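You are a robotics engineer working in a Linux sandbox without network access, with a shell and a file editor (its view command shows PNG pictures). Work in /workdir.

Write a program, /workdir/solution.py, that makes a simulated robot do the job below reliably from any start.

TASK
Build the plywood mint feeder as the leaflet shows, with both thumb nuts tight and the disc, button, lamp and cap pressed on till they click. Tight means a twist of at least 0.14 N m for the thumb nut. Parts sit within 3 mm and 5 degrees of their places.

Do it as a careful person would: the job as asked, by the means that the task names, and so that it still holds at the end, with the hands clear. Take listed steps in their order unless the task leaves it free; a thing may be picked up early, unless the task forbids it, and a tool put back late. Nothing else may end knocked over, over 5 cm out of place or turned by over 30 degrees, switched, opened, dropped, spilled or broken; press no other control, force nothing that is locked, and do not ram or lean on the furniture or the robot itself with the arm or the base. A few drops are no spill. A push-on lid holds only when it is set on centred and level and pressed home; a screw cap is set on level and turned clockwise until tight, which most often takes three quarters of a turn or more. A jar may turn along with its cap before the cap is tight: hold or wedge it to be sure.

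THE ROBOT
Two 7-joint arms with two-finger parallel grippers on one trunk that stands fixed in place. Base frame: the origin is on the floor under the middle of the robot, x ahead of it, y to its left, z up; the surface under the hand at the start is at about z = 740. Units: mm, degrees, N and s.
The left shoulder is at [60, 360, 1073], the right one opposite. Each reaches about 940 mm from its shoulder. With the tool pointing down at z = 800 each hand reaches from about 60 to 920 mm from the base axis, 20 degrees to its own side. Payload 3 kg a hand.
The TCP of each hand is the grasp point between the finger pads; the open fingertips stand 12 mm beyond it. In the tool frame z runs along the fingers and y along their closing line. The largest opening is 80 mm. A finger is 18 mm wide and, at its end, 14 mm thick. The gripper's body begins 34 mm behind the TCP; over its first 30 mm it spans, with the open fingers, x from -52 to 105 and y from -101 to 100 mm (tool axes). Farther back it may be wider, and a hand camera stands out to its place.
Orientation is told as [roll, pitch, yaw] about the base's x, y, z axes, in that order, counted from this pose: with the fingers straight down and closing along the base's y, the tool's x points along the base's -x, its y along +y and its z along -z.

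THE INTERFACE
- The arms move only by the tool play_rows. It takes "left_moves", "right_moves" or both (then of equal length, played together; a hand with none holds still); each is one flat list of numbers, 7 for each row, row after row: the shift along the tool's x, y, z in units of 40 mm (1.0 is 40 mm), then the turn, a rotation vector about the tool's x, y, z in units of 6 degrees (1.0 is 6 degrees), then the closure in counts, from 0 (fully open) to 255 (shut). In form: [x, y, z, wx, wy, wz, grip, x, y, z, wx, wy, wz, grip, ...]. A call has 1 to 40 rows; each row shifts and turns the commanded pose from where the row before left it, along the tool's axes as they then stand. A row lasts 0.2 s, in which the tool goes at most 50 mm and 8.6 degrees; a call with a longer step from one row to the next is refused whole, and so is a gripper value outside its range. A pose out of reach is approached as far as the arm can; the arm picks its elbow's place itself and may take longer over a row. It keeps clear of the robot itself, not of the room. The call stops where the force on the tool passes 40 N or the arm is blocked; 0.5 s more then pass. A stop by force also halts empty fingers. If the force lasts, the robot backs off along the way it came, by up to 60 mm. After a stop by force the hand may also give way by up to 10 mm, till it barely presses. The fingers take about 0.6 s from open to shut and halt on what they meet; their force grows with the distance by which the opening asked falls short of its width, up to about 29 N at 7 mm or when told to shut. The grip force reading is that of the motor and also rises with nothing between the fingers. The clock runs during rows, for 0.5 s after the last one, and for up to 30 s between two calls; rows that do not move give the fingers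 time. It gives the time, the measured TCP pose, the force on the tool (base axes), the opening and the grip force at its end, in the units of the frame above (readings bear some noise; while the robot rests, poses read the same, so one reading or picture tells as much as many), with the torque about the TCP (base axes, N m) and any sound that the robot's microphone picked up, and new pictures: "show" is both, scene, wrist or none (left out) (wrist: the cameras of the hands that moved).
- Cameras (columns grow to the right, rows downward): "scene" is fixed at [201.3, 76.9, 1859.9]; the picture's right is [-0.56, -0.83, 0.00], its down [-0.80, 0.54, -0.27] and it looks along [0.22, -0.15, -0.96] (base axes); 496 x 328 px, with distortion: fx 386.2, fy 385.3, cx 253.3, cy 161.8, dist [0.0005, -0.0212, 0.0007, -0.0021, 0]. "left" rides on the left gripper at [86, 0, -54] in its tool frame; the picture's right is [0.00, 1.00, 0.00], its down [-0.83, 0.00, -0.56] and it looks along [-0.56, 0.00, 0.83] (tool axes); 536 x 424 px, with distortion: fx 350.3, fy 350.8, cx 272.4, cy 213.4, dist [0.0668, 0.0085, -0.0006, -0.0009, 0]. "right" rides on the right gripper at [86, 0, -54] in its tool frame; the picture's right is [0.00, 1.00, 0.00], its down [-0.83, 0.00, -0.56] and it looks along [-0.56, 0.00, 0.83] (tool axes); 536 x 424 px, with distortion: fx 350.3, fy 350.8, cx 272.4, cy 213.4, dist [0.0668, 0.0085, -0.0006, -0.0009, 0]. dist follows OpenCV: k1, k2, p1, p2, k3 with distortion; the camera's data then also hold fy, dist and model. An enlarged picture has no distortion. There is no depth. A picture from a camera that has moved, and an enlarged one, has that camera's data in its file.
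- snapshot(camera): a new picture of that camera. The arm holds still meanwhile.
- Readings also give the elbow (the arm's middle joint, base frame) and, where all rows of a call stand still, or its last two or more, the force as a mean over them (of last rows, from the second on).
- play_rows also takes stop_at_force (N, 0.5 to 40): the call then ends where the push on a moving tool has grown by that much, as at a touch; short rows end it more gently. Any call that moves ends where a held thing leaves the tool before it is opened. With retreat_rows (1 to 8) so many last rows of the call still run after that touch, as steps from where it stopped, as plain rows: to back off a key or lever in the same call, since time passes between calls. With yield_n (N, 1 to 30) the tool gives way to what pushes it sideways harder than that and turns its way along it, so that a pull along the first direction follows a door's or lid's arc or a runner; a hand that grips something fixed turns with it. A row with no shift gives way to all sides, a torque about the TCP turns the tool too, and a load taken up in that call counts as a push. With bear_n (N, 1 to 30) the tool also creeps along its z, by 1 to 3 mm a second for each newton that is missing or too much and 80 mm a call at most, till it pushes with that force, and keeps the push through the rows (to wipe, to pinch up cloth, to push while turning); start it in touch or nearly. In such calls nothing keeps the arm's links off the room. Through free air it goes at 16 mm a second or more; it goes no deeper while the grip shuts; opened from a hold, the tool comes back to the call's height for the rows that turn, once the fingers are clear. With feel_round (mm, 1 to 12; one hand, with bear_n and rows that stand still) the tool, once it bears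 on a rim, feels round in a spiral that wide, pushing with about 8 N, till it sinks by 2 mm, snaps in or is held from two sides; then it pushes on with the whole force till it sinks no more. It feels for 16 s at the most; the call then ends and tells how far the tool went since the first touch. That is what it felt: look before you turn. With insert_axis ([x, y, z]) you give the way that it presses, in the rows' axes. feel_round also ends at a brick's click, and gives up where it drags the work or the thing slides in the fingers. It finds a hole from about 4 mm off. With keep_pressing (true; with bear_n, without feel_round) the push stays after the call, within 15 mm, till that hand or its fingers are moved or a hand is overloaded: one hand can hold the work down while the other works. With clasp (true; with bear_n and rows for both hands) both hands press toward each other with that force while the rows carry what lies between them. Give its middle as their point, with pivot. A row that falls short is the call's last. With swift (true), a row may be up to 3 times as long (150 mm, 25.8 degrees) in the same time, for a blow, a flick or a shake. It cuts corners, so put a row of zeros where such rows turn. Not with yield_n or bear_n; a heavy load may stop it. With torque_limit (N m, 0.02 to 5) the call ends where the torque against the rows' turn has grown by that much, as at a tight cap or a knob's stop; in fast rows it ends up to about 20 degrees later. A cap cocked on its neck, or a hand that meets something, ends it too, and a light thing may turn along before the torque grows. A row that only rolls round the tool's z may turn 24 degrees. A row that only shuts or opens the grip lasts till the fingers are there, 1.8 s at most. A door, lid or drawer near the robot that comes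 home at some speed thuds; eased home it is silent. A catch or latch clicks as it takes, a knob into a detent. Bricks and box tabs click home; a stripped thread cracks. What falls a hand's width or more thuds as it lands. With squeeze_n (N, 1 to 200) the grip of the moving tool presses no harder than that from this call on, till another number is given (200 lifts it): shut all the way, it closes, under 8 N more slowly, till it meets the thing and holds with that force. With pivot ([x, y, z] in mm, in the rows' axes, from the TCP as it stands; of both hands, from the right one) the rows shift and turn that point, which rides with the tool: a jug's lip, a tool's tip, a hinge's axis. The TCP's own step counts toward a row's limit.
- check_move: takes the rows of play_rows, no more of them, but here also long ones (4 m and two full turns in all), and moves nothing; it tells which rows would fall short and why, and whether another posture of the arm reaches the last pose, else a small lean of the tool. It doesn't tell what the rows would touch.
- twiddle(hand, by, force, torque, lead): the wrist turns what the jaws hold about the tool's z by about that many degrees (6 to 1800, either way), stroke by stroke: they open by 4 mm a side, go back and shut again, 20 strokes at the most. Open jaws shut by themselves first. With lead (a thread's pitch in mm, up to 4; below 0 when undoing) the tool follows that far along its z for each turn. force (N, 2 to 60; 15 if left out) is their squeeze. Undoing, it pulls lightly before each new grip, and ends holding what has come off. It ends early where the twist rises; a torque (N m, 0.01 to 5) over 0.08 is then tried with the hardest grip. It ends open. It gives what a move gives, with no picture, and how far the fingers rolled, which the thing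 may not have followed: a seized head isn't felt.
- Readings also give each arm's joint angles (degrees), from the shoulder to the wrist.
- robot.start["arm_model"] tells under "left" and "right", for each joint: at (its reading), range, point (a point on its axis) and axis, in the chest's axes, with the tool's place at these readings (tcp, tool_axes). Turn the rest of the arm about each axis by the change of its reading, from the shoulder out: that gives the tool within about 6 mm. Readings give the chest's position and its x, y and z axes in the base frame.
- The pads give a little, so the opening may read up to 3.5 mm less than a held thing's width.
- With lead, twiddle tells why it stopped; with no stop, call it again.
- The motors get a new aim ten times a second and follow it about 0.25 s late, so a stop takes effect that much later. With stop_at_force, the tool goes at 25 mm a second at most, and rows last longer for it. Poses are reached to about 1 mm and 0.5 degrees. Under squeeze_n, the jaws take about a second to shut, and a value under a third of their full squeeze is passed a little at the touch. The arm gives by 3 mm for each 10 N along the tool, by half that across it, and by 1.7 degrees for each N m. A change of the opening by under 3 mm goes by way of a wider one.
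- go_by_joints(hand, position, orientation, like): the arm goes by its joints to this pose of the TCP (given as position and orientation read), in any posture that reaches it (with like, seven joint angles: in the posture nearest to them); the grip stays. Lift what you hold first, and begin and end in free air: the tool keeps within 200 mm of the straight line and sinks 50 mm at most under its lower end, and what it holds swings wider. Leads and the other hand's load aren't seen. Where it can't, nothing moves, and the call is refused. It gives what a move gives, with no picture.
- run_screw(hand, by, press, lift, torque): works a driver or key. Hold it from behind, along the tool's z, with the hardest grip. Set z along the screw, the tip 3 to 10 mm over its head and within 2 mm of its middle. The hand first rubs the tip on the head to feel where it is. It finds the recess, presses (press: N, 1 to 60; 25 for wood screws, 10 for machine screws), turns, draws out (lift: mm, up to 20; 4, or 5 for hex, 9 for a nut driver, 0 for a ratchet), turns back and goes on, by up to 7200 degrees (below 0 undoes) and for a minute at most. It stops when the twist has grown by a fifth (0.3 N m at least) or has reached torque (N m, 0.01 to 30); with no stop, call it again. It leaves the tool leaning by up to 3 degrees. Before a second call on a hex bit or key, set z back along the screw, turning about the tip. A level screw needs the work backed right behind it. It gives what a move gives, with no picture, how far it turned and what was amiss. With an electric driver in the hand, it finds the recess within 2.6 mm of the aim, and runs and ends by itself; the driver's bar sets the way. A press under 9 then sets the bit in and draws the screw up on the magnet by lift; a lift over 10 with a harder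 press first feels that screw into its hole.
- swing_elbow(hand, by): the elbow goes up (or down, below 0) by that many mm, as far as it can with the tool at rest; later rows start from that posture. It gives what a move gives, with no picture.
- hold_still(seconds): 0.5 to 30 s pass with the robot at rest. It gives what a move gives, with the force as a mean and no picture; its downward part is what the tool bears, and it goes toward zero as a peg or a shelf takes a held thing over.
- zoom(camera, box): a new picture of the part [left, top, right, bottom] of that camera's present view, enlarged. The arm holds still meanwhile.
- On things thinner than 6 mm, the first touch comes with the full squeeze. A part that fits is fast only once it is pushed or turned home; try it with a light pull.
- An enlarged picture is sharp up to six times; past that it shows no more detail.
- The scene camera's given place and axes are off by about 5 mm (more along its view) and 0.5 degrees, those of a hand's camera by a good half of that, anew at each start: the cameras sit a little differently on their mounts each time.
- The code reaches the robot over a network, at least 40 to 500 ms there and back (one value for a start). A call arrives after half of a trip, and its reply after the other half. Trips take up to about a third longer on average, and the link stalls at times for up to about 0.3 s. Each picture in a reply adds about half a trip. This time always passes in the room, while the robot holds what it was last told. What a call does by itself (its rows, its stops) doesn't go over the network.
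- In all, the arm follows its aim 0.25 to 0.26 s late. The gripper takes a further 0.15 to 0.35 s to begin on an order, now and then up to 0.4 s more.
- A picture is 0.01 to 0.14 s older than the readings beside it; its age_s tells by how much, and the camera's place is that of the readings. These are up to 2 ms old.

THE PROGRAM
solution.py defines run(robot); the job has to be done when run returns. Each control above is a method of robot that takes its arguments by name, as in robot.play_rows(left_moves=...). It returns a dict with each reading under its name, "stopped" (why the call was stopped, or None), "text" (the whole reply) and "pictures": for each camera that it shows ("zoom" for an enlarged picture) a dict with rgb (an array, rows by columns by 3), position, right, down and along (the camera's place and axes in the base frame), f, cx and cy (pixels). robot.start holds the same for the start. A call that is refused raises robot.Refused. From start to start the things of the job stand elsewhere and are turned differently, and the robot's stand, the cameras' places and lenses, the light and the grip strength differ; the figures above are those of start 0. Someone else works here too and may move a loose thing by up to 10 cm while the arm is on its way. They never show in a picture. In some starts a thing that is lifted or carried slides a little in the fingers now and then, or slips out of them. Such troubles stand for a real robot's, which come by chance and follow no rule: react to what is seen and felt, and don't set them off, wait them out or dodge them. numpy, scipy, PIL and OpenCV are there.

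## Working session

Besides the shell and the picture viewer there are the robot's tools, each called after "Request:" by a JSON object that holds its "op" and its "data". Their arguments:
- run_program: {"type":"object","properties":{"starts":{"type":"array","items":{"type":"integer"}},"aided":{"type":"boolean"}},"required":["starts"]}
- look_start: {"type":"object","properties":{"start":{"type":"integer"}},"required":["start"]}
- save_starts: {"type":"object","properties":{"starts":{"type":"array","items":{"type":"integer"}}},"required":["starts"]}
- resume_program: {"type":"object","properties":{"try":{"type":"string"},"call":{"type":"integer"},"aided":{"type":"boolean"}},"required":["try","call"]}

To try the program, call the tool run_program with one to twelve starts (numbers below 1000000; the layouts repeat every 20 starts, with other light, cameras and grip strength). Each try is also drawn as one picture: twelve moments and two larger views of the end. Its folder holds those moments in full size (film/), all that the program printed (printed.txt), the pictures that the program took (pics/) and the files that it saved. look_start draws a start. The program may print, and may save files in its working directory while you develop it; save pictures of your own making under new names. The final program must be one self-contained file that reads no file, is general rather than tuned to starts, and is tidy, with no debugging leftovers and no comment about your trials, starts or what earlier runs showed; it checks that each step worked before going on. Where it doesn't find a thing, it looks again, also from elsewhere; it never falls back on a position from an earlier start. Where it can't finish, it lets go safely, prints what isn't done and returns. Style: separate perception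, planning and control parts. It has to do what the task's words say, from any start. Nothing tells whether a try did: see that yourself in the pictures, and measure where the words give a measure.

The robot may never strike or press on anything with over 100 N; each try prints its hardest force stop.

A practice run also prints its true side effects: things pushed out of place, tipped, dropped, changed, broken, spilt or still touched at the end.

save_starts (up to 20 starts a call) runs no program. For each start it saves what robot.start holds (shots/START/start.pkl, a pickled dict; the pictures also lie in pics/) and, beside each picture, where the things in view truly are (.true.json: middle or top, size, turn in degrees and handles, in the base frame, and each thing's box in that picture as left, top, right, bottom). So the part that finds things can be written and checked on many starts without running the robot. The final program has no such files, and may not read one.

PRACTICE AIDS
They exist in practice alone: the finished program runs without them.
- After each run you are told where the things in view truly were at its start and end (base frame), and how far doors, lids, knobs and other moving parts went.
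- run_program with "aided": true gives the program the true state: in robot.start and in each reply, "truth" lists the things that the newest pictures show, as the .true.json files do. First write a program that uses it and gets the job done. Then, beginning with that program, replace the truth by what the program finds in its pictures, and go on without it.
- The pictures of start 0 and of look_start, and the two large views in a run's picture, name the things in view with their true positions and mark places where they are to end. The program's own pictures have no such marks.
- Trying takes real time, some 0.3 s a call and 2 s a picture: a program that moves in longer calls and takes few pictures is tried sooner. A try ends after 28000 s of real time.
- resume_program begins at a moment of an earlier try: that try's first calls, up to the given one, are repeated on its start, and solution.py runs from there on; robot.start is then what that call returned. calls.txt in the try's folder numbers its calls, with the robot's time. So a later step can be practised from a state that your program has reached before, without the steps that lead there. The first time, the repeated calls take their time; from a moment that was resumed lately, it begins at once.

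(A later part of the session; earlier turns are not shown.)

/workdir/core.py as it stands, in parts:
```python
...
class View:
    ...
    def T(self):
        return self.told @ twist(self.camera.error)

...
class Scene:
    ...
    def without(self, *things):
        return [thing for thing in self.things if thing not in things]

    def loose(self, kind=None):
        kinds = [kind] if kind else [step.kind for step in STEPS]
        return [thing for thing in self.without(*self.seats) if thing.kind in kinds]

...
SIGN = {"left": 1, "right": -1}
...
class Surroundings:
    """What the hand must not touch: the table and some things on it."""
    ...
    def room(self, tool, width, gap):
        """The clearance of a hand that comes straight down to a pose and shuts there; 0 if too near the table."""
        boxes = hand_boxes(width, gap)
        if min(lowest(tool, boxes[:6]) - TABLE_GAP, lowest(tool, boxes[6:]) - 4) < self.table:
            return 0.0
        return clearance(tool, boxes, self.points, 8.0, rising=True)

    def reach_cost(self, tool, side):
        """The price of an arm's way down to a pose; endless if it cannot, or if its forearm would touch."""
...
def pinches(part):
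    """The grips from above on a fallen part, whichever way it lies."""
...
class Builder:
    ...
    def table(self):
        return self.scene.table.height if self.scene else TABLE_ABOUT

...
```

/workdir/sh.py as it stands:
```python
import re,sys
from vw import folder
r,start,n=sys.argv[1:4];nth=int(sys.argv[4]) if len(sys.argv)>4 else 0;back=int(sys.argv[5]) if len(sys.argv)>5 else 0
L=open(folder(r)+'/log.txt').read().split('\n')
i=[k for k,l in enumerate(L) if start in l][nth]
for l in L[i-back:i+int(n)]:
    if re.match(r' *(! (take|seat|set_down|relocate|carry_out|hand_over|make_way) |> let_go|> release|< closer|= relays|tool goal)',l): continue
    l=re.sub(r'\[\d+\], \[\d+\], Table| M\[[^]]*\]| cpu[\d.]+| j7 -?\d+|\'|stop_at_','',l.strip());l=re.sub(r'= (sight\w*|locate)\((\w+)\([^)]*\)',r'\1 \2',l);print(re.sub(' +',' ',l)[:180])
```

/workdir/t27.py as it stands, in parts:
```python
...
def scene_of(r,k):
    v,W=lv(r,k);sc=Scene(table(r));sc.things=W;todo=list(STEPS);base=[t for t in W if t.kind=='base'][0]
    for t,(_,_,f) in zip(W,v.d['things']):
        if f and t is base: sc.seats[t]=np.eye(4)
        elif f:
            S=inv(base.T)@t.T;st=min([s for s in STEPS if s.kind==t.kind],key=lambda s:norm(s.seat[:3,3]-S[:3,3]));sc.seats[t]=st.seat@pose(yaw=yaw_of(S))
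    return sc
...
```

```bash
cd /workdir && cat src/g_control.py
```

```text
# ======================================================================================
# Control
# ======================================================================================

ROW = np.array([40.0, 40.0, 40.0, 6.0, 6.0, 6.0])
# The twists tried on a thumb nut, from the highest that the fingers can give down to one that is still tight.
TWISTS = (0.22, 0.185, 0.16)
# The force with which the hand feels round for a hole, and the places tried one by one where that is too much.
FEELING = 8
PECKS = [(0, 0)] * 3 + [(0.7 * np.cos(angle), 0.7 * np.sin(angle)) for angle in np.radians([0, 180, 60, 240, 120, 300])]


class Setback(Exception):
    """Something has not gone as planned, and the step has to be taken up afresh."""


class Obstruction(Setback):
    """The fingers have met something on their way to a part."""


class Load:
    """A part in the hand: its pose in the tool's frame, where it came from, and its width between the pads."""

    def __init__(self, part, T, width):
        self.part, self.T, self.origin, self.width = part, T, part.T, width

    @property
    def cloud(self):
        return apply(self.T, self.part.shape)


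class Hand:
    """One arm with its gripper and its camera."""

    def __init__(self, robot, side, readings):
        self.robot, self.side, self.readings = robot, side, readings
        self.camera = Camera(readings, side)
        self.roll_range = readings["arm_model"][side]["range"][6]
        self.closure, self.gap = 0, 80.0
        self.bias = np.zeros(3)
        self.load = None
        self.sounds = ""
        self.aim, self.doubt = self.tool, 1.0

    def reading(self, name):
        return np.array(self.readings[f"{self.side}_{name}"])

    @property
    def tool(self):
        return shifted(tool_pose(self.readings, self.side), self.bias)

    @property
    def width(self):
        return float(self.reading("width"))

    @property
    def holding(self):
        return self.load is not None and self.width > max(self.load.width - 4, 1.5)

    @property
    def roll_left(self):
        """How far the wrist can still turn clockwise."""
        angle = self.reading("joint angles")[6]
        return self.roll_range[1] - angle if self.side == "right" else angle - self.roll_range[0]

    def rows(self, path):
        steps = [untwist(inv(a) @ b) for a, b in zip([self.aim] + path, path)]
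        return [[*map(float, v / ROW), self.closure] for v in steps]

    def moves(self, rows):
        return {self.side + "_moves": [number for row in rows for number in row]}

    def follow(self, rows, stopped):
        """Keeps track of the commanded pose, round which the measured one scatters by the motors' steps."""
        for row in rows:
            self.aim = self.aim @ twist(row[:6] * ROW)
            self.doubt += 0.02 + norm(row[:3]) / 50
        off = untwist(inv(self.aim) @ self.tool)
        gain = 1.0 if stopped or norm(off[:3]) > 2.5 or norm(off[3:]) > 1 else self.doubt / (self.doubt + 1)
        self.aim, self.doubt = self.aim @ twist(gain * off), gain

    def send(self, rows, **options):
        """Plays rows; tells whether they ended at a touch that the options asked for."""
        for first in range(0, len(rows), 40):
            try:
                reply = self.robot.play_rows(**self.moves(rows[first:first + 40]), **options)
            except self.robot.Refused as refusal:
                raise Setback(str(refusal)) from refusal
            self.readings.update(reply)
            self.sounds += reply.get("heard", "")
            stopped = reply["stopped"]
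            self.follow(rows[first:first + 40], stopped)
            if self.load and not self.holding:
                raise Setback(f"the {self.load.part.kind} has left the {self.side} hand")
            touched = stopped and ("asked" in stopped or "force" in stopped and "stop_at_force" in options)
            if stopped and not touched and "feel_round" not in options:
                raise Setback(stopped)
            if stopped:
                return True
        return False

    def can_follow(self, path):
        return "every row is in reach" in self.robot.check_move(**self.moves(self.rows(path)))["text"]

    def move(self, *goals, step=25.0, **options):
        goals = [self.aim, *goals]
        path = [T for a, b in zip(goals, goals[1:]) for T in line(a, b, self.side, step)]
        return self.send(self.rows(path), **options)

    def rise(self, height, **options):
        return self.move(shifted(self.aim, height * UP), **options)

    def settle(self, goal, within):
        """Goes to a pose by touch, then takes out what the motors have left of the way; tells whether it touched."""
        touched = self.move(goal, stop_at_force=4)
        for _ in range(2):
            if not touched and norm(apply(inv(goal), self.tool[:3, 3])[:2]) > within:
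                touched = self.move(self.aim @ inv(self.tool) @ goal, stop_at_force=4)
        return touched

    def arrived(self, goal):
        off = untwist(inv(goal) @ self.tool)
        return norm(off[:3]) < 4 and norm(off[3:]) < 2

    def fly(self, goal, roof, gap=80.0):
        """Goes to a pose by a way above everything, and by touch where it comes down close to things."""
        self.gap = self.gap if self.load else gap
        self.set_opening(0 if self.load else gap)
        load = [self.load.cloud] if self.load else []
        for _ in range(2):
            path = [self.aim, *roof.flight(self.aim, goal, self.side, load)]
            while len(path) > 1 and roof.skims(path[-1], load):
                path.pop()
            self.send(self.rows(path[1:]))
            if self.arrived(path[-1]) and roof.skims(goal, load) and self.move(goal, stop_at_force=7):
                self.rise(25)
                raise Setback(f"the {self.side} hand has touched something on its way down")
            if self.arrived(goal):
                return
        raise Setback(f"the {self.side} arm does not reach its goal")

    def wait(self, rows=1, **options):
        return self.send([[0.0] * 6 + [self.closure]] * rows, **options)

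    def set_opening(self, width):
        """The fingers go to this width in the next rows."""
        self.closure = int(np.clip(round(255 * (1 - width / 80)), 0, 255))

    def view(self, picture):
        view = View(picture, self.camera, self.width)
        change = 0.3 * (view.tool[:3, 3] - self.tool[:3, 3])
        self.bias, self.aim = self.bias + change, shifted(self.aim, change)
        if self.load:
            self.load.part.T = view.tool @ self.load.T
        return view

    def look(self, points=None):
        """A picture, enlarged to the part of the view that holds these points."""
        lens = self.camera.lens
        size = np.array(lens["rgb"].shape[1::-1], float)
        if points is not None:
            local = apply(inv(self.tool @ self.camera.mount @ twist(self.camera.error)), points)
            pixels = np.clip(local[:, :2] / np.maximum(local[:, 2:], 1) * lens["f"] + [lens["cx"], lens["cy"]], 0, size)
            half = size / 2 * max(((np.ptp(pixels, axis=0) + 40) / size).max(), 1 / 4)
            if half[0] < 0.45 * size[0]:
                centre = np.clip((pixels.min(0) + pixels.max(0)) / 2, half, size - 1 - half)
                corners = [float(v) for v in (*(centre - half), *(centre + half))]
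                return self.view(self.robot.zoom(camera=self.side, box=corners)["pictures"]["zoom"])
        return self.view(self.robot.snapshot(camera=self.side)["pictures"][self.side])

    def close_on(self, part, grip, goal, touched):
        """Shuts the fingers on a part if they have come near enough to the pose of the grip."""
        off = apply(inv(goal), self.tool[:3, 3]) * [1, 0, 1]
        if norm(off) > max(2.0 if touched else 3.0, 10 - grip.depth):
            raise (Obstruction if touched else Setback)(f"the fingers do not get to the {part.kind}")
        if touched:
            self.move(self.aim @ pose(z=-0.7))
            off = apply(inv(goal), self.tool[:3, 3]) * [1, 0, 1]
        self.closure = 255
        self.wait()
        if not max(grip.width - 4.5, 1.5) < self.width < grip.width + 3:
            raise Setback(f"the fingers do not close on the {part.kind} as they should")
        self.load = Load(part, shifted(inv(grip.T), -off), self.width)

    def grasp(self, part, grip, table):
        """Comes down on a part from above, grips it and lifts it clear."""
        goal = part.T @ grip.T
        within = 1 if grip.depth < 10 else 0.6
        spare = lowest(goal, hand_boxes(grip.width)[:6]) - table - 0.7
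        height = np.clip(part.cloud[:, 2].max() + 17 - goal[2, 3], 0, HOVER - 20)
        touched = self.settle(shifted(goal, height * UP), 1.0)
        for _ in range(3):
            if not touched and not -within < goal[2, 3] - self.tool[2, 3] < min(within, spare):
                touched = self.rise(goal[2, 3] - self.tool[2, 3] + 0.3 * (spare < within), step=2, stop_at_force=5)
        self.close_on(part, grip, goal, touched)
        if self.rise(30, stop_at_force=12):
            raise Setback(f"the {part.kind} is caught")

    def take_over(self, giver, grip):
        """Comes along its fingers at the part in the other hand, and takes it from there."""
        part, origin = giver.load.part, giver.load.origin
        goal = giver.tool @ giver.load.T @ grip.T
        try:
            self.close_on(part, grip, goal, self.settle(goal @ pose(z=-30), 0.7) or self.settle(goal, 1.0))
        except Setback:
            self.back_off(self.gap)
            raise
        self.load.origin = origin
        giver.back_off(giver.width + 8)

    def open(self, width):
        self.load = None
        self.set_opening(width)
        self.wait()

    def back_off(self, width):
        """Lets go and draws back along the fingers."""
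        self.open(width)
        self.move(self.aim @ pose(z=-APART), step=20)

    def release(self):
        """Lets go and rises clear."""
        self.open(self.width + 8 if self.load else self.gap)
        self.rise(HOVER, step=15)

    def insert(self, seat, entry, pushes, click=False, ledge=None):
        """Lowers the held part onto a seat, by touch, and tells whether it has gone home.

        A part that catches is lined up again.  After that it feels round for the hole if it may be pushed hard
        enough for that, and is otherwise tried a little to each side.
        """
        goal = seat @ inv(self.load.T)
        feeling = pushes[0] == FEELING
        self.sounds = ""

        def gap():
            return self.tool[2, 3] - goal[2, 3]

        def home():
            return "snap" in self.sounds if click else gap() < 1.2

        def askew():
            points = apply(self.load.T, [(0, 0, 0)]) if self.load.part.kind in ROUND else self.load.cloud
            return norm((apply(self.tool, points) - apply(goal, points))[:, :2], axis=1).max()

        def peck(level, aside):
            if not self.settle(shifted(goal, (level + 2.5) * UP + seat[:3, :2] @ aside), 0.5):
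                self.rise(-gap() - 3, step=2, stop_at_force=4)

        def push(force):
            if not home():
                self.rise(-max(gap(), 0) - 1.5 - 0.35 * force, step=2 if gap() > 4 else 1, stop_at_force=force)

        for aside in PECKS[:3] if feeling else PECKS:
            peck(entry, aside)
            if not entry - 1.6 < gap() < entry + 3 or feeling and askew() < 0.5:
                break
        for along in (0, 0.7, -0.7, 1.4, -1.4):
            if ledge and abs(gap() - ledge) < 3:
                peck(ledge + 0.5, (along, 0))
        for force in pushes:
            push(force)
            if feeling and force == FEELING and not home() and np.clip(0.45 * entry, 2.5, 4.5) < gap() < entry + 3:
                self.wait(2, bear_n=FEELING, feel_round=2.5)
                push(4)
        return home() if click else gap() < np.clip(0.45 * entry, 2.2, 4.5)

    def screw(self, seat):
        """Spins the held nut down its stud, stroke by stroke, and tightens it; tells whether it is tight."""
        def rolls(angle, count):
            return [[0, 0, 0, 0, 0, angle / 6, self.closure]] * int(np.clip(count, 0, 40))

        def regrip(stroke):
            self.set_opening(self.load.width + 8.5)
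            rows = rolls(0, 1) + self.rows([pose(*axis, heading(self.aim, self.side)[0]) @ DOWN])
            rows += rolls(-24, (stroke - self.roll_left) // 24)
            self.closure = 255
            self.send(rows + rolls(0, 1) + [[0, 0, 0.02, 0, 0, 0, 255]])

        axis = np.r_[apply(self.tool, self.load.T[:3, 3])[:2], seat[2, 3] + 18.5]
        self.send(rolls(-24, (170 - self.roll_left) // 24))
        for limit in TWISTS:
            for _ in range(13):
                if self.send(rolls(24, (self.roll_left - 20) // 24), torque_limit=0.08):
                    break
                regrip(300)
            else:
                return False
            regrip(150)
            self.rise(-1.5, stop_at_force=5)
            reached = self.send(rolls(1.5, 30), torque_limit=limit)
            if reached and self.send(rolls(1, 15), torque_limit=max(0.8 * limit, 0.15)):
                return "crack" not in self.sounds
            regrip(300)
        return False


def look_together(hands, goals, roof):
    """Brings both hands to their goals at once and returns what their cameras see there."""
    rows = []
    for hand in hands:
        hand.closure = 0
        goal = shifted(goals[hand.side], max(0, roof.lift(goals[hand.side])) * UP)
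        rows.append(hand.rows(roof.flight(hand.aim, goal, hand.side)))
    count = max(map(len, rows)) + 1
    for first in range(0, count, 40):
        moves = {}
        for hand, own in zip(hands, rows):
            moves.update(hand.moves((own + [[0] * 7] * count)[first:min(first + 40, count)]))
        reply = hands[0].robot.play_rows(**moves, show="wrist")
        hands[0].readings.update(reply)
    for hand in hands:
        hand.follow([], True)
    return [hand.view(reply["pictures"][hand.side]) for hand in hands]
```

```bash
cd /workdir && cat runs/032_start139/printed.txt | tail; python3 sh.py 32_139 'has left' 75 0 14 | cut -c1-230
```

```text
Taking up the servo again: the servo has left the right hand.
Stopped: no grip brings the servo to its place.  Not done: servo, deck, button, lamp, disc, spacer, spacer, bridge, nut, nut, tube, cap.
calls 211 clock 454 real 692 cpu 63
> attempt(step:servo)
#182 376s L23 [ 342.6 640.9 1049. ] F[-0.5 0. -0.1] w79.9
> take(way[servo right w20 gap32 room8.0 c2.3 lean0 (529.9 20.2 793.0 y-93.8 t0.0)])
#184 382s R20 [ 734. -263.7 915.3] F[-0.1 0.1 -0.3] w31.7
#185 386s R5 [ 731.8 -258.9 842.5] F[0.7 0.3 0.2] w31.7 {force: 7}
sight servo, view55, 110) -> True (733.0 -262.6 740.0 y154.4 t0.0) 
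> grasp(servo(733.0 -262.6 740.0 y154.4 t0.0), Grip, 740.00)
#187 389s R3 [ 732.9 -262.4 807.5] F[ 0.1 -0.1 -0.5] w31.7 {force: 4}
#188 392s R14 [ 732.7 -262.1 784.8] F[ 0. -0.9 0.1] w31.7 {force: 5}
#189 394s R3 [ 732.8 -262.1 783.5] F[ 0.6 -0.4 0.1] w31.7 {force: 5}
#190 395s R1 [ 732.8 -262.1 783.5] F[-0.7 -0.8 -0.6] w19.2
#191 397s R3 [ 732.6 -262.2 813.4] F[-0.3 -0.3 -0.5] w19.2 {force: 12}
> seat(right, step:servo, -0.00)
#192 401s R21 [581.2 -26.7 903.9] F[-0.6 1.5 -0.8] w0.0 STOP stopped in row 18 (right hand): the held thing left the tool; the commanded pose is now the measured one thud heard: th
! attempt Setback the servo has left the right hand
#193 402s R1 [582.8 -28.4 903.6] F[-0.2 0.7 0. ] w31.9
#194 404s R6 [582.5 -28.3 963.6] F[-0.1 0. -0.3] w31.9
> seek(servo(733.0 -262.6 740.0 y154.4 t0.0), [ 628.89 -100.46 760. ])
> closer([ 628.89 -100.46 760. ], 400)
#195 407s R7 [ 610.5 -133.2 1067.3] F[0.1 0.3 0.2] w80.2
= find(servo, , [ 628.89 -100.46 760. ], 300) -> Finding servo(627.7 -23.3 749.8 y-54.5 t90.0) match 0.90
= glimpse(servo(733.0 -262.6 740.0 y154.4 t0.0), [view56], [ 628.89 -100.46 760. ]) -> [1] [[643. -11. 750.]]
> look_round(servo(733.0 -262.6 740.0 y154.4 t0.0), [642.9 -10.96 749.8 ])
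#197 412s R15 [625.2 -4.7 890.8] F[-0.8 0.7 -0.2] w80.2
#199 416s R15 [646.5 -6.4 892.4] F[ 0.3 0. -0.3] w80.2
#201 420s R17 [661.4 -16.2 891.4] F[0.3 0.3 0.2] w80.2
= sight_feeder(view57, 0.70) -> True base(530.1 19.8 739.7 y-94.4 t0.0) 
= find(servo, , [642.9 -10.96 749.8 ], 60) -> Finding servo(628.1 -23.7 749.8 y-54.4 t90.0) match 0.79
= find_fallen(servo, , [642.9 -10.96 749.8 ], 60, []) -> Finding servo(628.1 -23.7 749.8 y-54.4 t90.0) match 0.79 edges 0.79
locate servo, [3], [642.9 -10.96 749.8 ], 0.00) -> True (628.1 -23.7 749.8 y-54.4 t90.0) 
< look_round True
> attempt(step:servo)
> make_way([1], step:servo)
= relocations(Scene, servo(628.1 -23.7 749.8 y-54.4 t90.0), step:servo, [29]) -> [] 
= relocations(Scene, servo(628.1 -23.7 749.8 y-54.4 t90.0), step:servo, [25]) -> [] 
= blockers(Scene, servo(628.1 -23.7 749.8 y-54.4 t90.0), step:servo) -> [] 
= relocations(Scene, servo(628.1 -23.7 749.8 y-54.4 t90.0), step:servo, [29]) -> [] 
= shiftings(Scene, servo(628.1 -23.7 749.8 y-54.4 t90.0), step:servo) -> [] 
> seek(servo(628.1 -23.7 749.8 y-54.4 t90.0), [643.28 -11.32 749.8 ])
> closer([643.28 -11.32 749.8 ], 400)
#203 428s R7 [ 677. -24.3 1057.8] F[0.2 0. 0.1] w80.2
= find(servo, , [643.28 -11.32 749.8 ], 300) -> Finding servo(627.5 -22.7 749.8 y-55.4 t90.0) match 0.88
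= glimpse(servo(628.1 -23.7 749.8 y-54.4 t90.0), [view60], [643.28 -11.32 749.8 ]) -> [1] [[643. -11. 750.]]
> look_round(servo(628.1 -23.7 749.8 y-54.4 t90.0), [642.81 -10.69 749.8 ])
#205 435s R27 [624.5 -4.4 891.3] F[0.1 0.5 0. ] w80.2
#207 439s R15 [645.7 -6.3 892.8] F[ 0.5 0.8 -0.3] w80.2
#209 443s R17 [661.6 -17.7 891.2] F[0. 0. 0.5] w80.2
= sight_feeder(view61, 0.70) -> True base(529.9 19.7 739.8 y-94.3 t0.0) 
= find(servo, , [642.81 -10.69 749.8 ], 60) -> Finding servo(628.2 -23.7 749.8 y-54.5 t90.0) match 0.77
= find_fallen(servo, , [642.81 -10.69 749.8 ], 60, []) -> Finding servo(628.2 -23.7 749.8 y-54.5 t90.0) match 0.77 edges 0.77
locate servo, [3], [642.81 -10.69 749.8 ], 0.00) -> True (628.2 -23.7 749.8 y-54.5 t90.0) 
< look_round True
> attempt(step:servo)
> make_way([1], step:servo)
= relocations(Scene, servo(628.2 -23.7 749.8 y-54.5 t90.0), step:servo, [29]) -> [] 
= relocations(Scene, servo(628.2 -23.7 749.8 y-54.5 t90.0), step:servo, [25]) -> [] 
= blockers(Scene, servo(628.2 -23.7 749.8 y-54.5 t90.0), step:servo) -> [] 
= relocations(Scene, servo(628.2 -23.7 749.8 y-54.5 t90.0), step:servo, [29]) -> [] 
= shiftings(Scene, servo(628.2 -23.7 749.8 y-54.5 t90.0), step:servo) -> [] 
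! attempt Failure no grip brings the servo to its place
> withdraw()
#211 454s R26 [ 338.9 -639.3 1051.3] F[-0.5 0.4 -0.1] w80.2
```

```bash
cd /workdir && cat src/e_scene.py; cat t27.py; cat vw.py
```

```text
# ======================================================================================
# Perception: what is known of the table
# ======================================================================================

SURE = 0.5
PLAUSIBLE = 0.28
LENIENT = 0.8


class Scene:
    """The fixtures, the loose parts and the feeder as far as it is built."""

    def __init__(self, table):
        self.table = table
        self.things = []
        self.seats = {}
        self.stood = set()

    def of(self, kind):
        return [thing for thing in self.things if thing.kind == kind]

    def without(self, *things):
        return [thing for thing in self.things if thing not in things]

    def loose(self, kind=None):
        kinds = [kind] if kind else [step.kind for step in STEPS]
        return [thing for thing in self.without(*self.seats) if thing.kind in kinds]

    def fitted(self, kind):
        return next((part for part in self.seats if part.kind == kind), None)

    def missing(self):
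        return [kind for kind, count in KIT.items() if len(self.of(kind)) < count]

    @property
    def due(self):
        """The first step of the leaflet whose seat is empty, or None once the feeder is built."""
        return next(iter(self.steps_left()), None)

    def steps_left(self):
        return [step for step in STEPS if all(norm((T - step.seat)[:3, 3]) > 0.1 for T in self.seats.values())]

    @property
    def reference(self):
        """The part of the feeder that shows best from above."""
        return self.fitted("deck") or self.fitted("base")

    def goal(self, step, turn=0):
        """Where the part of a step belongs; its mate locates it once that is fitted."""
        mate = self.fitted(step.mate) or self.reference
        return mate.T @ inv(self.seats[mate]) @ step.seat @ pose(yaw=turn)

    def level(self, part, T):
        """A fitted part's pose with the height and the level that its seat gives it."""
        return pose(*T[:2, 3], self.table.height + self.seats[part][2, 3], yaw_of(T))

    def move_feeder(self, T):
        change = T @ inv(self.reference.T)
        for part in self.seats:
            part.T = change @ part.T

    def sight_feeder(self, view, least):
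        """Corrects the feeder's pose, and that of each part that locates another, if it shows well enough."""
        parts = [self.reference]
        if self.fitted("plate") and not self.fitted("servo"):
            parts += [part for part in self.seats if part.kind in ("wall", "brace", "plate")]
        seen = joined(parts)
        seen.T = self.level(self.reference, seen.T)
        if fit(seen, [view], self.without(*parts), (1.5, 1.5, 0.3, 0, 0, 1)) < least:
            return False
        self.move_feeder(seen.T)
        for kind in {step.mate for step in STEPS if not self.fitted(step.kind)} - {"base", "deck"}:
            mate = self.fitted(kind)
            seen = mate and Thing(kind, mate.T)
            if mate and fit(seen, [view], self.without(mate), (0.6, 0.6, 0, 0, 0, 0.4)) > SURE:
                mate.T = seen.T
        return True

    def seek_feeder(self, views):
        """Finds the feeder again after it has been moved."""
        if any(self.sight_feeder(view, 0.7) for view in views):
            return True
        old, world = self.reference.T, self.without(*self.seats)
        evidence = [Evidence(view, world, self.table) for view in views]
        height = self.level(self.reference, old)[2, 3]
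        found = find(self.reference.kind, evidence, world, self.table, old[:2, 3], 160, height)
        if not found.gain > 0:
            return False
        self.move_feeder(found.thing.T @ pose(yaw=180 * (abs(yaw_of(inv(old) @ found.thing.T)) > 90)))
        if any(self.sight_feeder(view, SURE) for view in views):
            return True
        self.move_feeder(old)
        return False

    def sight(self, part, view, reach):
        """Corrects a loose part's pose if it shows where it was, or within some reach of there."""
        world = self.without(part)
        evidence = [Evidence(view, world, self.table)]
        best = Finding(Thing(part.kind, part.T)).refine(evidence, world, self.table)
        if best.edges < SURE:
            other = find(part.kind, evidence, world, self.table, part.middle, reach)
            best = other if other.merit > 1.3 * best.merit else best
        if best.edges < SURE and best.match < PLAUSIBLE:
            return False
        part.T = best.thing.T
        return True

    def over_seat(self, part):
        """Poses at which a part that is due might have come to rest if it fell over its seat."""
        step = self.due
        shifts = itertools.product((0, 12, 12j, -12, -12j), np.linspace(2, step.entry + 3, 2 + step.entry // 15))
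        return [shifted(self.goal(step), (aside.real, aside.imag, z)) for aside, z in shifts if part.kind == step.kind]

    def locate(self, part, views, near, leniency):
        """Looks for a part that may lie in any way, in views from several sides; tells whether it is found."""
        world = self.without(part)
        evidence = [Evidence(view, world, self.table, leniency) for view in views]
        guesses = [T for T in self.over_seat(part) if norm(T[:2, 3] - near[:2]) < 60]
        found = find_fallen(part.kind, evidence, world, self.table, near, 60, guesses)
        sure = found.match > (SURE if leniency else PLAUSIBLE)
        if sure:
            part.T = found.thing.T
            self.count_if_seated(part)
        return sure

    def count_if_seated(self, part):
        """Counts a part that is due as fitted if it has dropped into a seat in which it only has to rest."""
        step = self.due
        if step and step.kind == part.kind and step.end == "rest":
            turn = min(step.turns, key=lambda turn: abs(yaw_of(inv(self.goal(step, turn)) @ part.T)))
            seated = Thing(part.kind, self.goal(step, turn))
            off = part.middle - seated.middle
            if norm(off[:2]) < 2 and abs(off[2]) < 1.2 and angle_between(part, seated) < 3:
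                part.T, self.seats[part] = seated.T, step.seat @ pose(yaw=turn)

    def glimpse(self, part, views, near):
        """About where a part shows plainly in these views, in a list that is empty if it does not."""
        world = self.without(part)
        found = find(part.kind, [Evidence(view, world, self.table) for view in views], world, self.table, near, 300)
        return [found.thing.middle] if found.match > PLAUSIBLE / 2 else []

    def oddities(self, part, views, near):
        """A few places at which these views show something unexplained that might be a part."""
        world, places = self.without(part), []
        evidence = [Evidence(view, world, self.table, LENIENT) for view in views]
        for thing in rough_poses(part.kind, evidence, world, self.table, near, 400):
            if all(norm((thing.middle - place)[:2]) > 50 for place in places):
                places.append(thing.middle)
        return places[:3]

    def sight_held(self, part, view, doubtful):
        """Corrects the pose of a part in the hand, which may have slid, and tells how well it shows."""
        best, expected = 0.0, part.T
        for slid, spread in ((0, (1.2, 0.4, 0.15, 0.5, 0.6, 1)), (2, (1.2, 0.4, 4, 0.5, 3, 1)),
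                             (10, (1.2, 0.4, 3, 0.5, 3, 1)), (0, (4, 0.5, 5, 1.5, 8, 3))):
            if best < (0.9 if doubtful or slid == 10 and part.T[2, 3] < expected[2, 3] - 4 else 0.78):
                seen = Thing(part.kind, shifted(expected, -slid * UP))
                quality = fit(seen, [view], self.without(part), spread, view.tool)
                if quality > best + (0.03 if slid == 10 and part.T[2, 3] < expected[2, 3] - 4 else 0.1):
                    best, part.T = quality, seen.T
        return best

    def sight_fitted(self, part, view):
        """Whether a part that has just been fitted shows within the tolerance of its place."""
        seen = Thing(part.kind, part.T)
        quality = fit(seen, [view], self.without(part), (1, 1, 1, 1, 1, 1))
        off = untwist(inv(part.T) @ seen.T)
        part.T = self.level(part, seen.T if quality > SURE else part.T)
        return quality > 0.4 and norm(off[:3]) < 3 and norm(off[3:]) < 4

    def mark_bumps(self, tool, width):
        """Notes that something unknown lies under one of the fingertips."""
        self.things += [Thing("bump", tool @ pose(0, sign * (width / 2 + 7), 12)) for sign in (-1, 1)]

    def forget_bumps(self):
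        self.things = self.without(*self.of("bump"))

    def sketch(self, views):
        """Finds the largest things roughly, as far as cameras allow that are not yet calibrated."""
        evidence = [Evidence(view, [], self.table) for view in views]
        for kind in ("leaflet", "base", "deck"):
            found = find(kind, evidence, self.things, self.table)
            if found.gain > 0:
                self.add(found.thing, evidence)

    def take_stock(self, views, closer):
        """Checks the loose parts against new views and looks for all that is missing.

        For a doubtful finding it asks closer(point) for one more view.
        """
        before = self.loose()
        self.things = self.without(*before)
        evidence = [Evidence(view, self.things, self.table) for view in views]
        for part in sorted(before, key=lambda part: -part.bulk):
            if Finding(part).refine(evidence, self.things, self.table).match > PLAUSIBLE:
                self.add(part, evidence)
        for kind, count in KIT.items():
            for _ in range(count - len(self.of(kind))):
                found = find(kind, evidence, self.things, self.table)
                looked = []
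                while kind not in FURNITURE and 0 < found.match < SURE and len(looked) < 3:
                    if any(norm(found.thing.middle - point) < 30 for point in looked):
                        break
                    looked.append(found.thing.middle)
                    evidence += [Evidence(view, self.things, self.table) for view in closer(looked[-1])]
                    found = find(kind, evidence, self.things, self.table)
                if found.match > PLAUSIBLE:
                    self.add(found.thing, evidence)

    def add(self, thing, evidence):
        """Takes in a thing together with the stand that goes with it."""
        self.things.append(thing)
        if thing.kind == "base":
            self.seats[thing] = np.eye(4)
        for e in evidence:
            e.add(thing)
        if thing.kind in STANDS and thing.kind not in self.stood:
            for stand in self.stands(thing, evidence):
                self.add(stand, evidence)

    def stands(self, part, evidence):
        """The rack or riser that goes with a part, in a list that is empty if that is not known yet."""
        name, turn = RISERS.get(part.kind, (part.kind + " rack", 0))
        height = self.table.height
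        raised = [other for other in self.of(part.kind) if abs(other.T[2, 3] - height - STANDS[part.kind]) < 2]
        if name in FURNITURE:
            self.stood.add(part.kind)
            found = find(name, evidence, self.things, self.table, part.middle, 30 if raised else np.inf)
            if found.match > PLAUSIBLE:
                return [found.thing]
        if len(raised) < KIT[part.kind]:
            return []
        self.stood.add(part.kind)
        stand = Thing(name, pose(*np.mean([other.T[:2, 3] for other in raised], 0), height, yaw_of(part.T) + turn))
        if part.kind not in RISERS:
            Finding(stand).refine(evidence, self.things, self.table)
            for other in raised:
                Finding(other).refine(evidence, [stand, *self.without(other)], self.table)
        return [stand]
from vw import *
import time
def scene_of(r,k):
    v,W=lv(r,k);sc=Scene(table(r));sc.things=W;todo=list(STEPS);base=[t for t in W if t.kind=='base'][0]
    for t,(_,_,f) in zip(W,v.d['things']):
        if f and t is base: sc.seats[t]=np.eye(4)
        elif f:
            S=inv(base.T)@t.T;st=min([s for s in STEPS if s.kind==t.kind],key=lambda s:norm(s.seat[:3,3]-S[:3,3]));sc.seats[t]=st.seat@pose(yaw=yaw_of(S))
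    return sc
if __name__=='__main__':
    sc=scene_of('20_43',94);p=sc.loose('spacer')[0];print(p.T);step=STEPS[14]
    around=Surroundings(sc.without(p),sc.table.height)
    G=grips('spacer',STEEP);print(len(G),[(round(180-tilt_of(g.T)),g.depth) for g in G])
    for g in G[:20]:
        tool=p.T@g.T;print(np.round(tool[2,:3],2),around.near(p.middle).room(tool,18))
# load a saved view: lv(run folder, k)
import os;os.environ['OMP_NUM_THREADS']=os.environ['OPENBLAS_NUM_THREADS']='1'
import core,dbg,sys,glob
from core import *
def folder(r):
    return r if '/' in r else glob.glob('/workdir/runs/%03d_start%s'%(int(r.split('_')[0]),r.split('_')[1]))[0]
def lv(r,k,cams=None):
    d=dbg.load('%s/v%03d.pkl'%(folder(r),k));c=Camera.__new__(Camera);vars(c).update(d['cam'][d['side']])
    if cams: c=cams[d['side']]
    p=dict(d['pic']);p['rgb']=cv2.imdecode(p['rgb'],1);v=View(p,c,d['width']);v.d=d
    return v,[Thing(a,T) for a,T,_ in d['things']]
def table(r):
    v,_=lv(r,22);cams={}
    for s in SIGN: cams[s]=Camera.__new__(Camera);vars(cams[s]).update(v.d['cam'][s])
    return Table([lv(r,k,cams)[0] for k in range(1,13)],v.d['table'])
if __name__=='__main__':
    ims=[]
    for a in sys.argv[1:]:
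        r,ks,*kind=a.split(':')
        for k in ks.split(','):
            v,W=lv(r,int(k));sel=[t for t in W if not kind or t.kind in kind[0].split(',')]
            if kind and '+' in kind[0]:
                t=min([t for t in W if t.kind==kind[0].split(',')[0]],key=lambda t:norm(t.middle-v.tool[:3,3]));print(k,fit(t,[v],[o for o in W if o is not t],(2,.5,2,1,3,2),v.tool),untwist(inv(v.tool)@t.T@DOWN))
            im=dbg.overlay(core,v,sel,W,k=1);cv2.putText(im,'%s v%s'%(r,k),(4,16),0,.55,(0,255,255),1);ims.append(im)
    dbg.sheet(ims,3 if len(ims)!=4 else 2,'/workdir/v/a.png')
```

```bash
cd /workdir && python3 vw.py 32_139:60,61,62,63:servo
```

```text
(no output)
```

View /workdir/v/a.png

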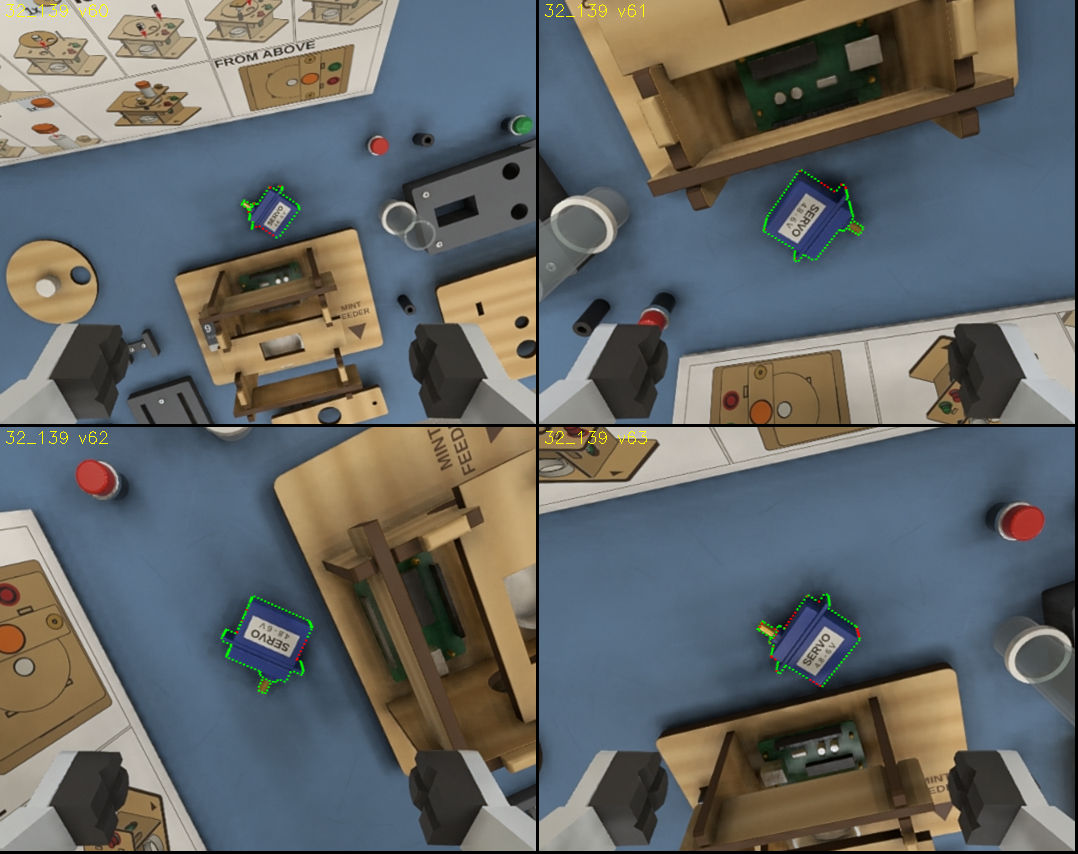

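```bash
cd /workdir && cat ed.py && cat > t68.py <<'EOF'
from t27 import *
import core
sc=scene_of('32_139',63);p=sc.loose('servo')[0];step=sc.due;print(step.kind,p.T.round(1))
around=Surroundings(sc.without(p),sc.table.height)
P=pinches(p);print(len(P))
near=around.near(p.middle)
for g in P:
    tool=p.T@g.T
    print(round(g.width),g.depth,np.round(tool[:3,2],2),np.round(tool[:3,1],2),round(near.room(tool,g.width,min(g.gaps)),1),[round(near.reach_cost(tool,s),1) for s in SIGN])
EOF
python3 t68.py; sed -n 305,318p src/f_planning.py; cat src/b_models.py | sed -n 150,274p
```

```text
def sub(p,*pairs):
    p='/workdir/src/'+{'a':'a_geometry','b':'b_models','c':'c_perception','d':'d_search','e':'e_scene','f':'f_planning','g':'g_control','h':'h_task'}[p]+'.py' if len(p)==1 else p
    s=open(p).read()
    for a,b in zip(pairs[::2],pairs[1::2]):
        if isinstance(a,tuple):
            assert s.count(a[0])==1,(p,a,s.count(a[0]));i=s.index(a[0]);j=s.index(a[1],i) if a[1] else len(s);s=s[:i]+b+s[j:]
        else: assert s.count(a)==1,(p,a,s.count(a));s=s.replace(a,b)
    open(p,'w').write(s)
servo [[  0.6  -0.    0.8 628.1]
 [ -0.8   0.    0.6 -23.7]
 [ -0.   -1.   -0.  749.8]
 [  0.    0.    0.    1. ]]
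18
39 6 [-0.  0. -1.] [ 0.58 -0.81 -0.  ] 0.0 [0.0, np.float64(1.1)]
39 6 [-0.  0. -1.] [-0.58  0.81  0.  ] 0.0 [0.0, 0.0]
39 8.5 [-0.  0. -1.] [ 0.58 -0.81 -0.  ] 0.0 [0.0, np.float64(1.1)]
39 8.5 [-0.  0. -1.] [-0.58  0.81  0.  ] 0.0 [0.0, 0.0]
39 10.2 [-0.  0. -1.] [ 0.58 -0.81 -0.  ] 0.0 [0.0, np.float64(1.1)]
39 10.2 [-0.  0. -1.] [-0.58  0.81  0.  ] 0.0 [0.0, 0.0]
39 6 [-0.28 -0.2  -0.94] [ 0.58 -0.81 -0.  ] 0.0 [0.0, np.float64(1.0)]
39 6 [ 0.28  0.2  -0.94] [ 0.58 -0.81 -0.  ] 0.0 [0.0, np.float64(1.6)]
39 6 [ 0.28  0.2  -0.94] [-0.58  0.81  0.  ] 0.0 [np.float64(1.4), np.float64(0.3)]
39 6 [-0.28 -0.2  -0.94] [-0.58  0.81  0.  ] 0.0 [0.0, np.float64(0.2)]
39 8.5 [-0.28 -0.2  -0.94] [ 0.58 -0.81 -0.  ] 0.0 [0.0, np.float64(1.0)]
39 8.5 [ 0.28  0.2  -0.94] [ 0.58 -0.81 -0.  ] 0.0 [0.0, np.float64(1.5)]
39 8.5 [ 0.28  0.2  -0.94] [-0.58  0.81  0.  ] 0.0 [np.float64(1.4), np.float64(0.3)]
39 8.5 [-0.28 -0.2  -0.94] [-0.58  0.81  0.  ] 0.0 [0.0, np.float64(0.2)]
39 10.2 [-0.28 -0.2  -0.94] [ 0.58 -0.81 -0.  ] 0.0 [0.0, np.float64(1.0)]
39 10.2 [ 0.28  0.2  -0.94] [ 0.58 -0.81 -0.  ] 0.0 [0.0, np.float64(1.5)]
39 10.2 [ 0.28  0.2  -0.94] [-0.58  0.81  0.  ] 0.0 [np.float64(1.4), np.float64(0.3)]
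39 10.2 [-0.28 -0.2  -0.94] [-0.58  0.81  0.  ] 0.0 [0.0, np.float64(0.2)]
    "tube": [((0, 0, 68), ANY_WAY, 27.9, 0)],
    "cap": [((0, 0, 7), ANY_WAY, 33.9, 0)],
}
# The same for a fallen part that one hand picks up for the other.  Without a heading, the closing line is its z.
PINCHES = {
    "dish": [((0, 0, 6), ANY_WAY, 51.8, 0)],
    "battery": [*[((0, y, 6), [0], 26, 0) for y in (-12, 0, 15)], ((0, 0, 6), [90], 48, 2),
                ((0, 0, 8.7), [None], 17.5, 2)],
    "board": [*[((x, 0, 2.5), [90], 46, abs(x) / 30) for x in (-15, 0, 15)], ((-1, 0, 1.5), [0], 70, 2)],
    "wall": [((0, 0, 39.5), [None], 61, 0), *[((0, y, 81), [90], 51.7, 1) for y in (-41.15, 41.15)],
             *[((0, y, 0), [90], 20, 3) for y in (-36, 36)], *[((0, y, 25), [0], 6, 0) for y in (-45, 45)]],
    "brace": [*[((x, 0, 15), [None], 30, abs(x) / 40) for x in (-35, -20, 20, 35)],
              *[((x, 0, 10), [90], 6, 0) for x in (-35, 35)]],
    "plate": [((x, 0, 3), headings, width, 0) for x in (-35, 35) for headings, width in (([90], 42.2), ([None], 6))],
TWO_FOLD = ("wall", "brace", "plate", "bridge", "board riser")
# Parts that stand only in a rack, and parts that are the same upside down, with their heights.
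RACKED = ("wall", "brace")
REVERSIBLE = {"plate": 6, "bridge": 6, "spacer": 25}
# The heights of the racks and risers on which the kit holds some of its parts.
STANDS = {"wall": 3, "brace": 3, "board": 10, "plate": 16, "bridge": 16, "deck": 22}
# The riser under each flat part, and how it is turned against the part.
RISERS = {"board": ("board riser", 0), "plate": ("plate riser", 0), "bridge": ("plate riser", 90),
          "deck": ("deck riser", 0)}
# The ways in which a part can rest other than upright, as pitch and roll.
TUMBLED = {
    "dish": [(0, 180)],
    "battery": [(90, 0), (-90, 0), (0, 180)],
    "wall": [(90, 0)],
    "brace": [(0, 90)],
    "servo": [(0, 90), (0, -90)],
    "button": [(0, 85), (0, 180)],
    "lamp": [(0, 85)],
    "disc": [(0, 163)],
    "spacer": [(0, 90)],
    "nut": [(0, 90), (0, 180)],
    "tube": [(0, 94), (0, 180)],
    "cap": [(0, 90), (0, 180)],
}


# What stands on the table, from the large to the small, which is the order in which it is looked for.
KIT = {"leaflet": 1, "base": 1, "deck": 1, "holder": 1, "wall": 2, "disc": 1, "bridge": 1, "plate": 1, "brace": 2,
       "board": 1, "dish": 1, "cap": 1, "servo": 1, "tube": 1, "battery": 1, "nut": 2, "button": 1, "lamp": 1,
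       "spacer": 2}


class Step:
    """A step of the leaflet.

    The part has its seat on the base and is located by its mate.  It goes in by the depth called entry, on the
    way perhaps past a ledge, is pushed with the given forces if it has to be, and ends at rest, with a click or
    screwed down.
    """

    def __init__(self, kind, seat, mate, entry, end="rest", pushes=(8, 12), ledge=None):
        self.kind, self.seat, self.mate = kind, pose(*seat), mate
        self.entry, self.end, self.pushes, self.ledge = entry, end, pushes, ledge
        self.turns = range(0, 360, 30 if kind in ROUND else 180 if kind in TWO_FOLD else 360)


STEPS = [
    Step("dish", (-10, -36, 7), "base", 5),
    Step("battery", (-78, 0, 7), "base", 5),
    Step("board", (0, 34, 17), "base", 5),
    *[Step("wall", (x, 0, 3.5), "base", 9) for x in (50, -50)],
    *[Step("brace", (0, y, 61.5), "base", 30, pushes=(6, 8), ledge=15) for y in (54, -54)],
    Step("plate", (0, 0, 73.5), "base", 18),
    Step("servo", (0, 0, 53), "plate", 27, pushes=(6, 8)),
    Step("deck", (0, 0, 91.7), "base", 6),
    Step("button", (73, -22, 79.8), "deck", 18, "click", (6, 8)),
    Step("lamp", (73, 22, 79.8), "deck", 18, "click", (6, 8)),
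    Step("disc", (-10, 0, 98.5), "servo", 8, "click", (8, 14, 20)),
    *[Step("spacer", (x, y, 97.7), "deck", 39) for x, y in STUDS],
    Step("bridge", (26, 0, 122.5), "deck", 14),
    *[Step("nut", (x, y, 128.5), "deck", 9, "screw", (8,)) for x, y in STUDS],
    Step("tube", (26, 0, 104), "bridge", 25, pushes=(6, 8)),
    Step("cap", (26, 0, 181), "tube", 10, "click", (8, 14, 20)),
]
# How far above its seat a nut rests on the start of its thread.
THREAD = 4.8


def rests(kind):
    return [pose(pitch=pitch, roll=roll) for pitch, roll in [(0, 0), *TUMBLED.get(kind, ())]]


class Thing:
    """A part or a fixture, and where it is believed to be."""

    clouds = {}

    def __init__(self, kind, T, solids=None):
        self.kind, self.T = kind, T
        self.solids = solids or SOLIDS[kind]
        self.radius = max(norm(abs(solid.bounds).max(0)) + norm(solid.at[:3, 3]) for solid in self.solids)

    @property
    def shape(self):
        """Points on the surface, in the thing's own frame."""
        if self.kind not in self.clouds:
            self.clouds[self.kind] = np.vstack([apply(solid.at, solid.cloud(4.0)) for solid in self.solids])
        return self.clouds[self.kind]

    @property
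    def cloud(self):
        return apply(self.T, self.shape)

    @property
    def middle(self):
        cloud = self.cloud
        return (cloud.min(0) + cloud.max(0)) / 2

    @property
    def bulk(self):
        """About the area that the thing shows from any side."""
        return np.prod(np.ptp(self.shape, axis=0)) ** (2 / 3)

    @property
    def upright(self):
        return tilt_of(self.T) < 20


def joined(things):
    """One rigid thing made of several, with the kind and the pose of the first."""
    solids = []
    for thing in things:
        for solid in map(copy.copy, thing.solids):
            solid.at = inv(things[0].T) @ thing.T @ solid.at
            solids.append(solid)
    return Thing(things[0].kind, things[0].T, solids)


def hand_model(tool, width):
    """The fingers, for what they hide from the hand's camera."""
    solids = []
    for sign in (-1, 1):
        solids.append(block(19, 15, -7, 12.5, "hand", 0, sign * (width / 2 + 7), False))
        solids.append(block(23, 28, -40, -5, "hand", 0, sign * (width / 2 + 13.5), False))
    return Thing("hand", tool, solids)
```

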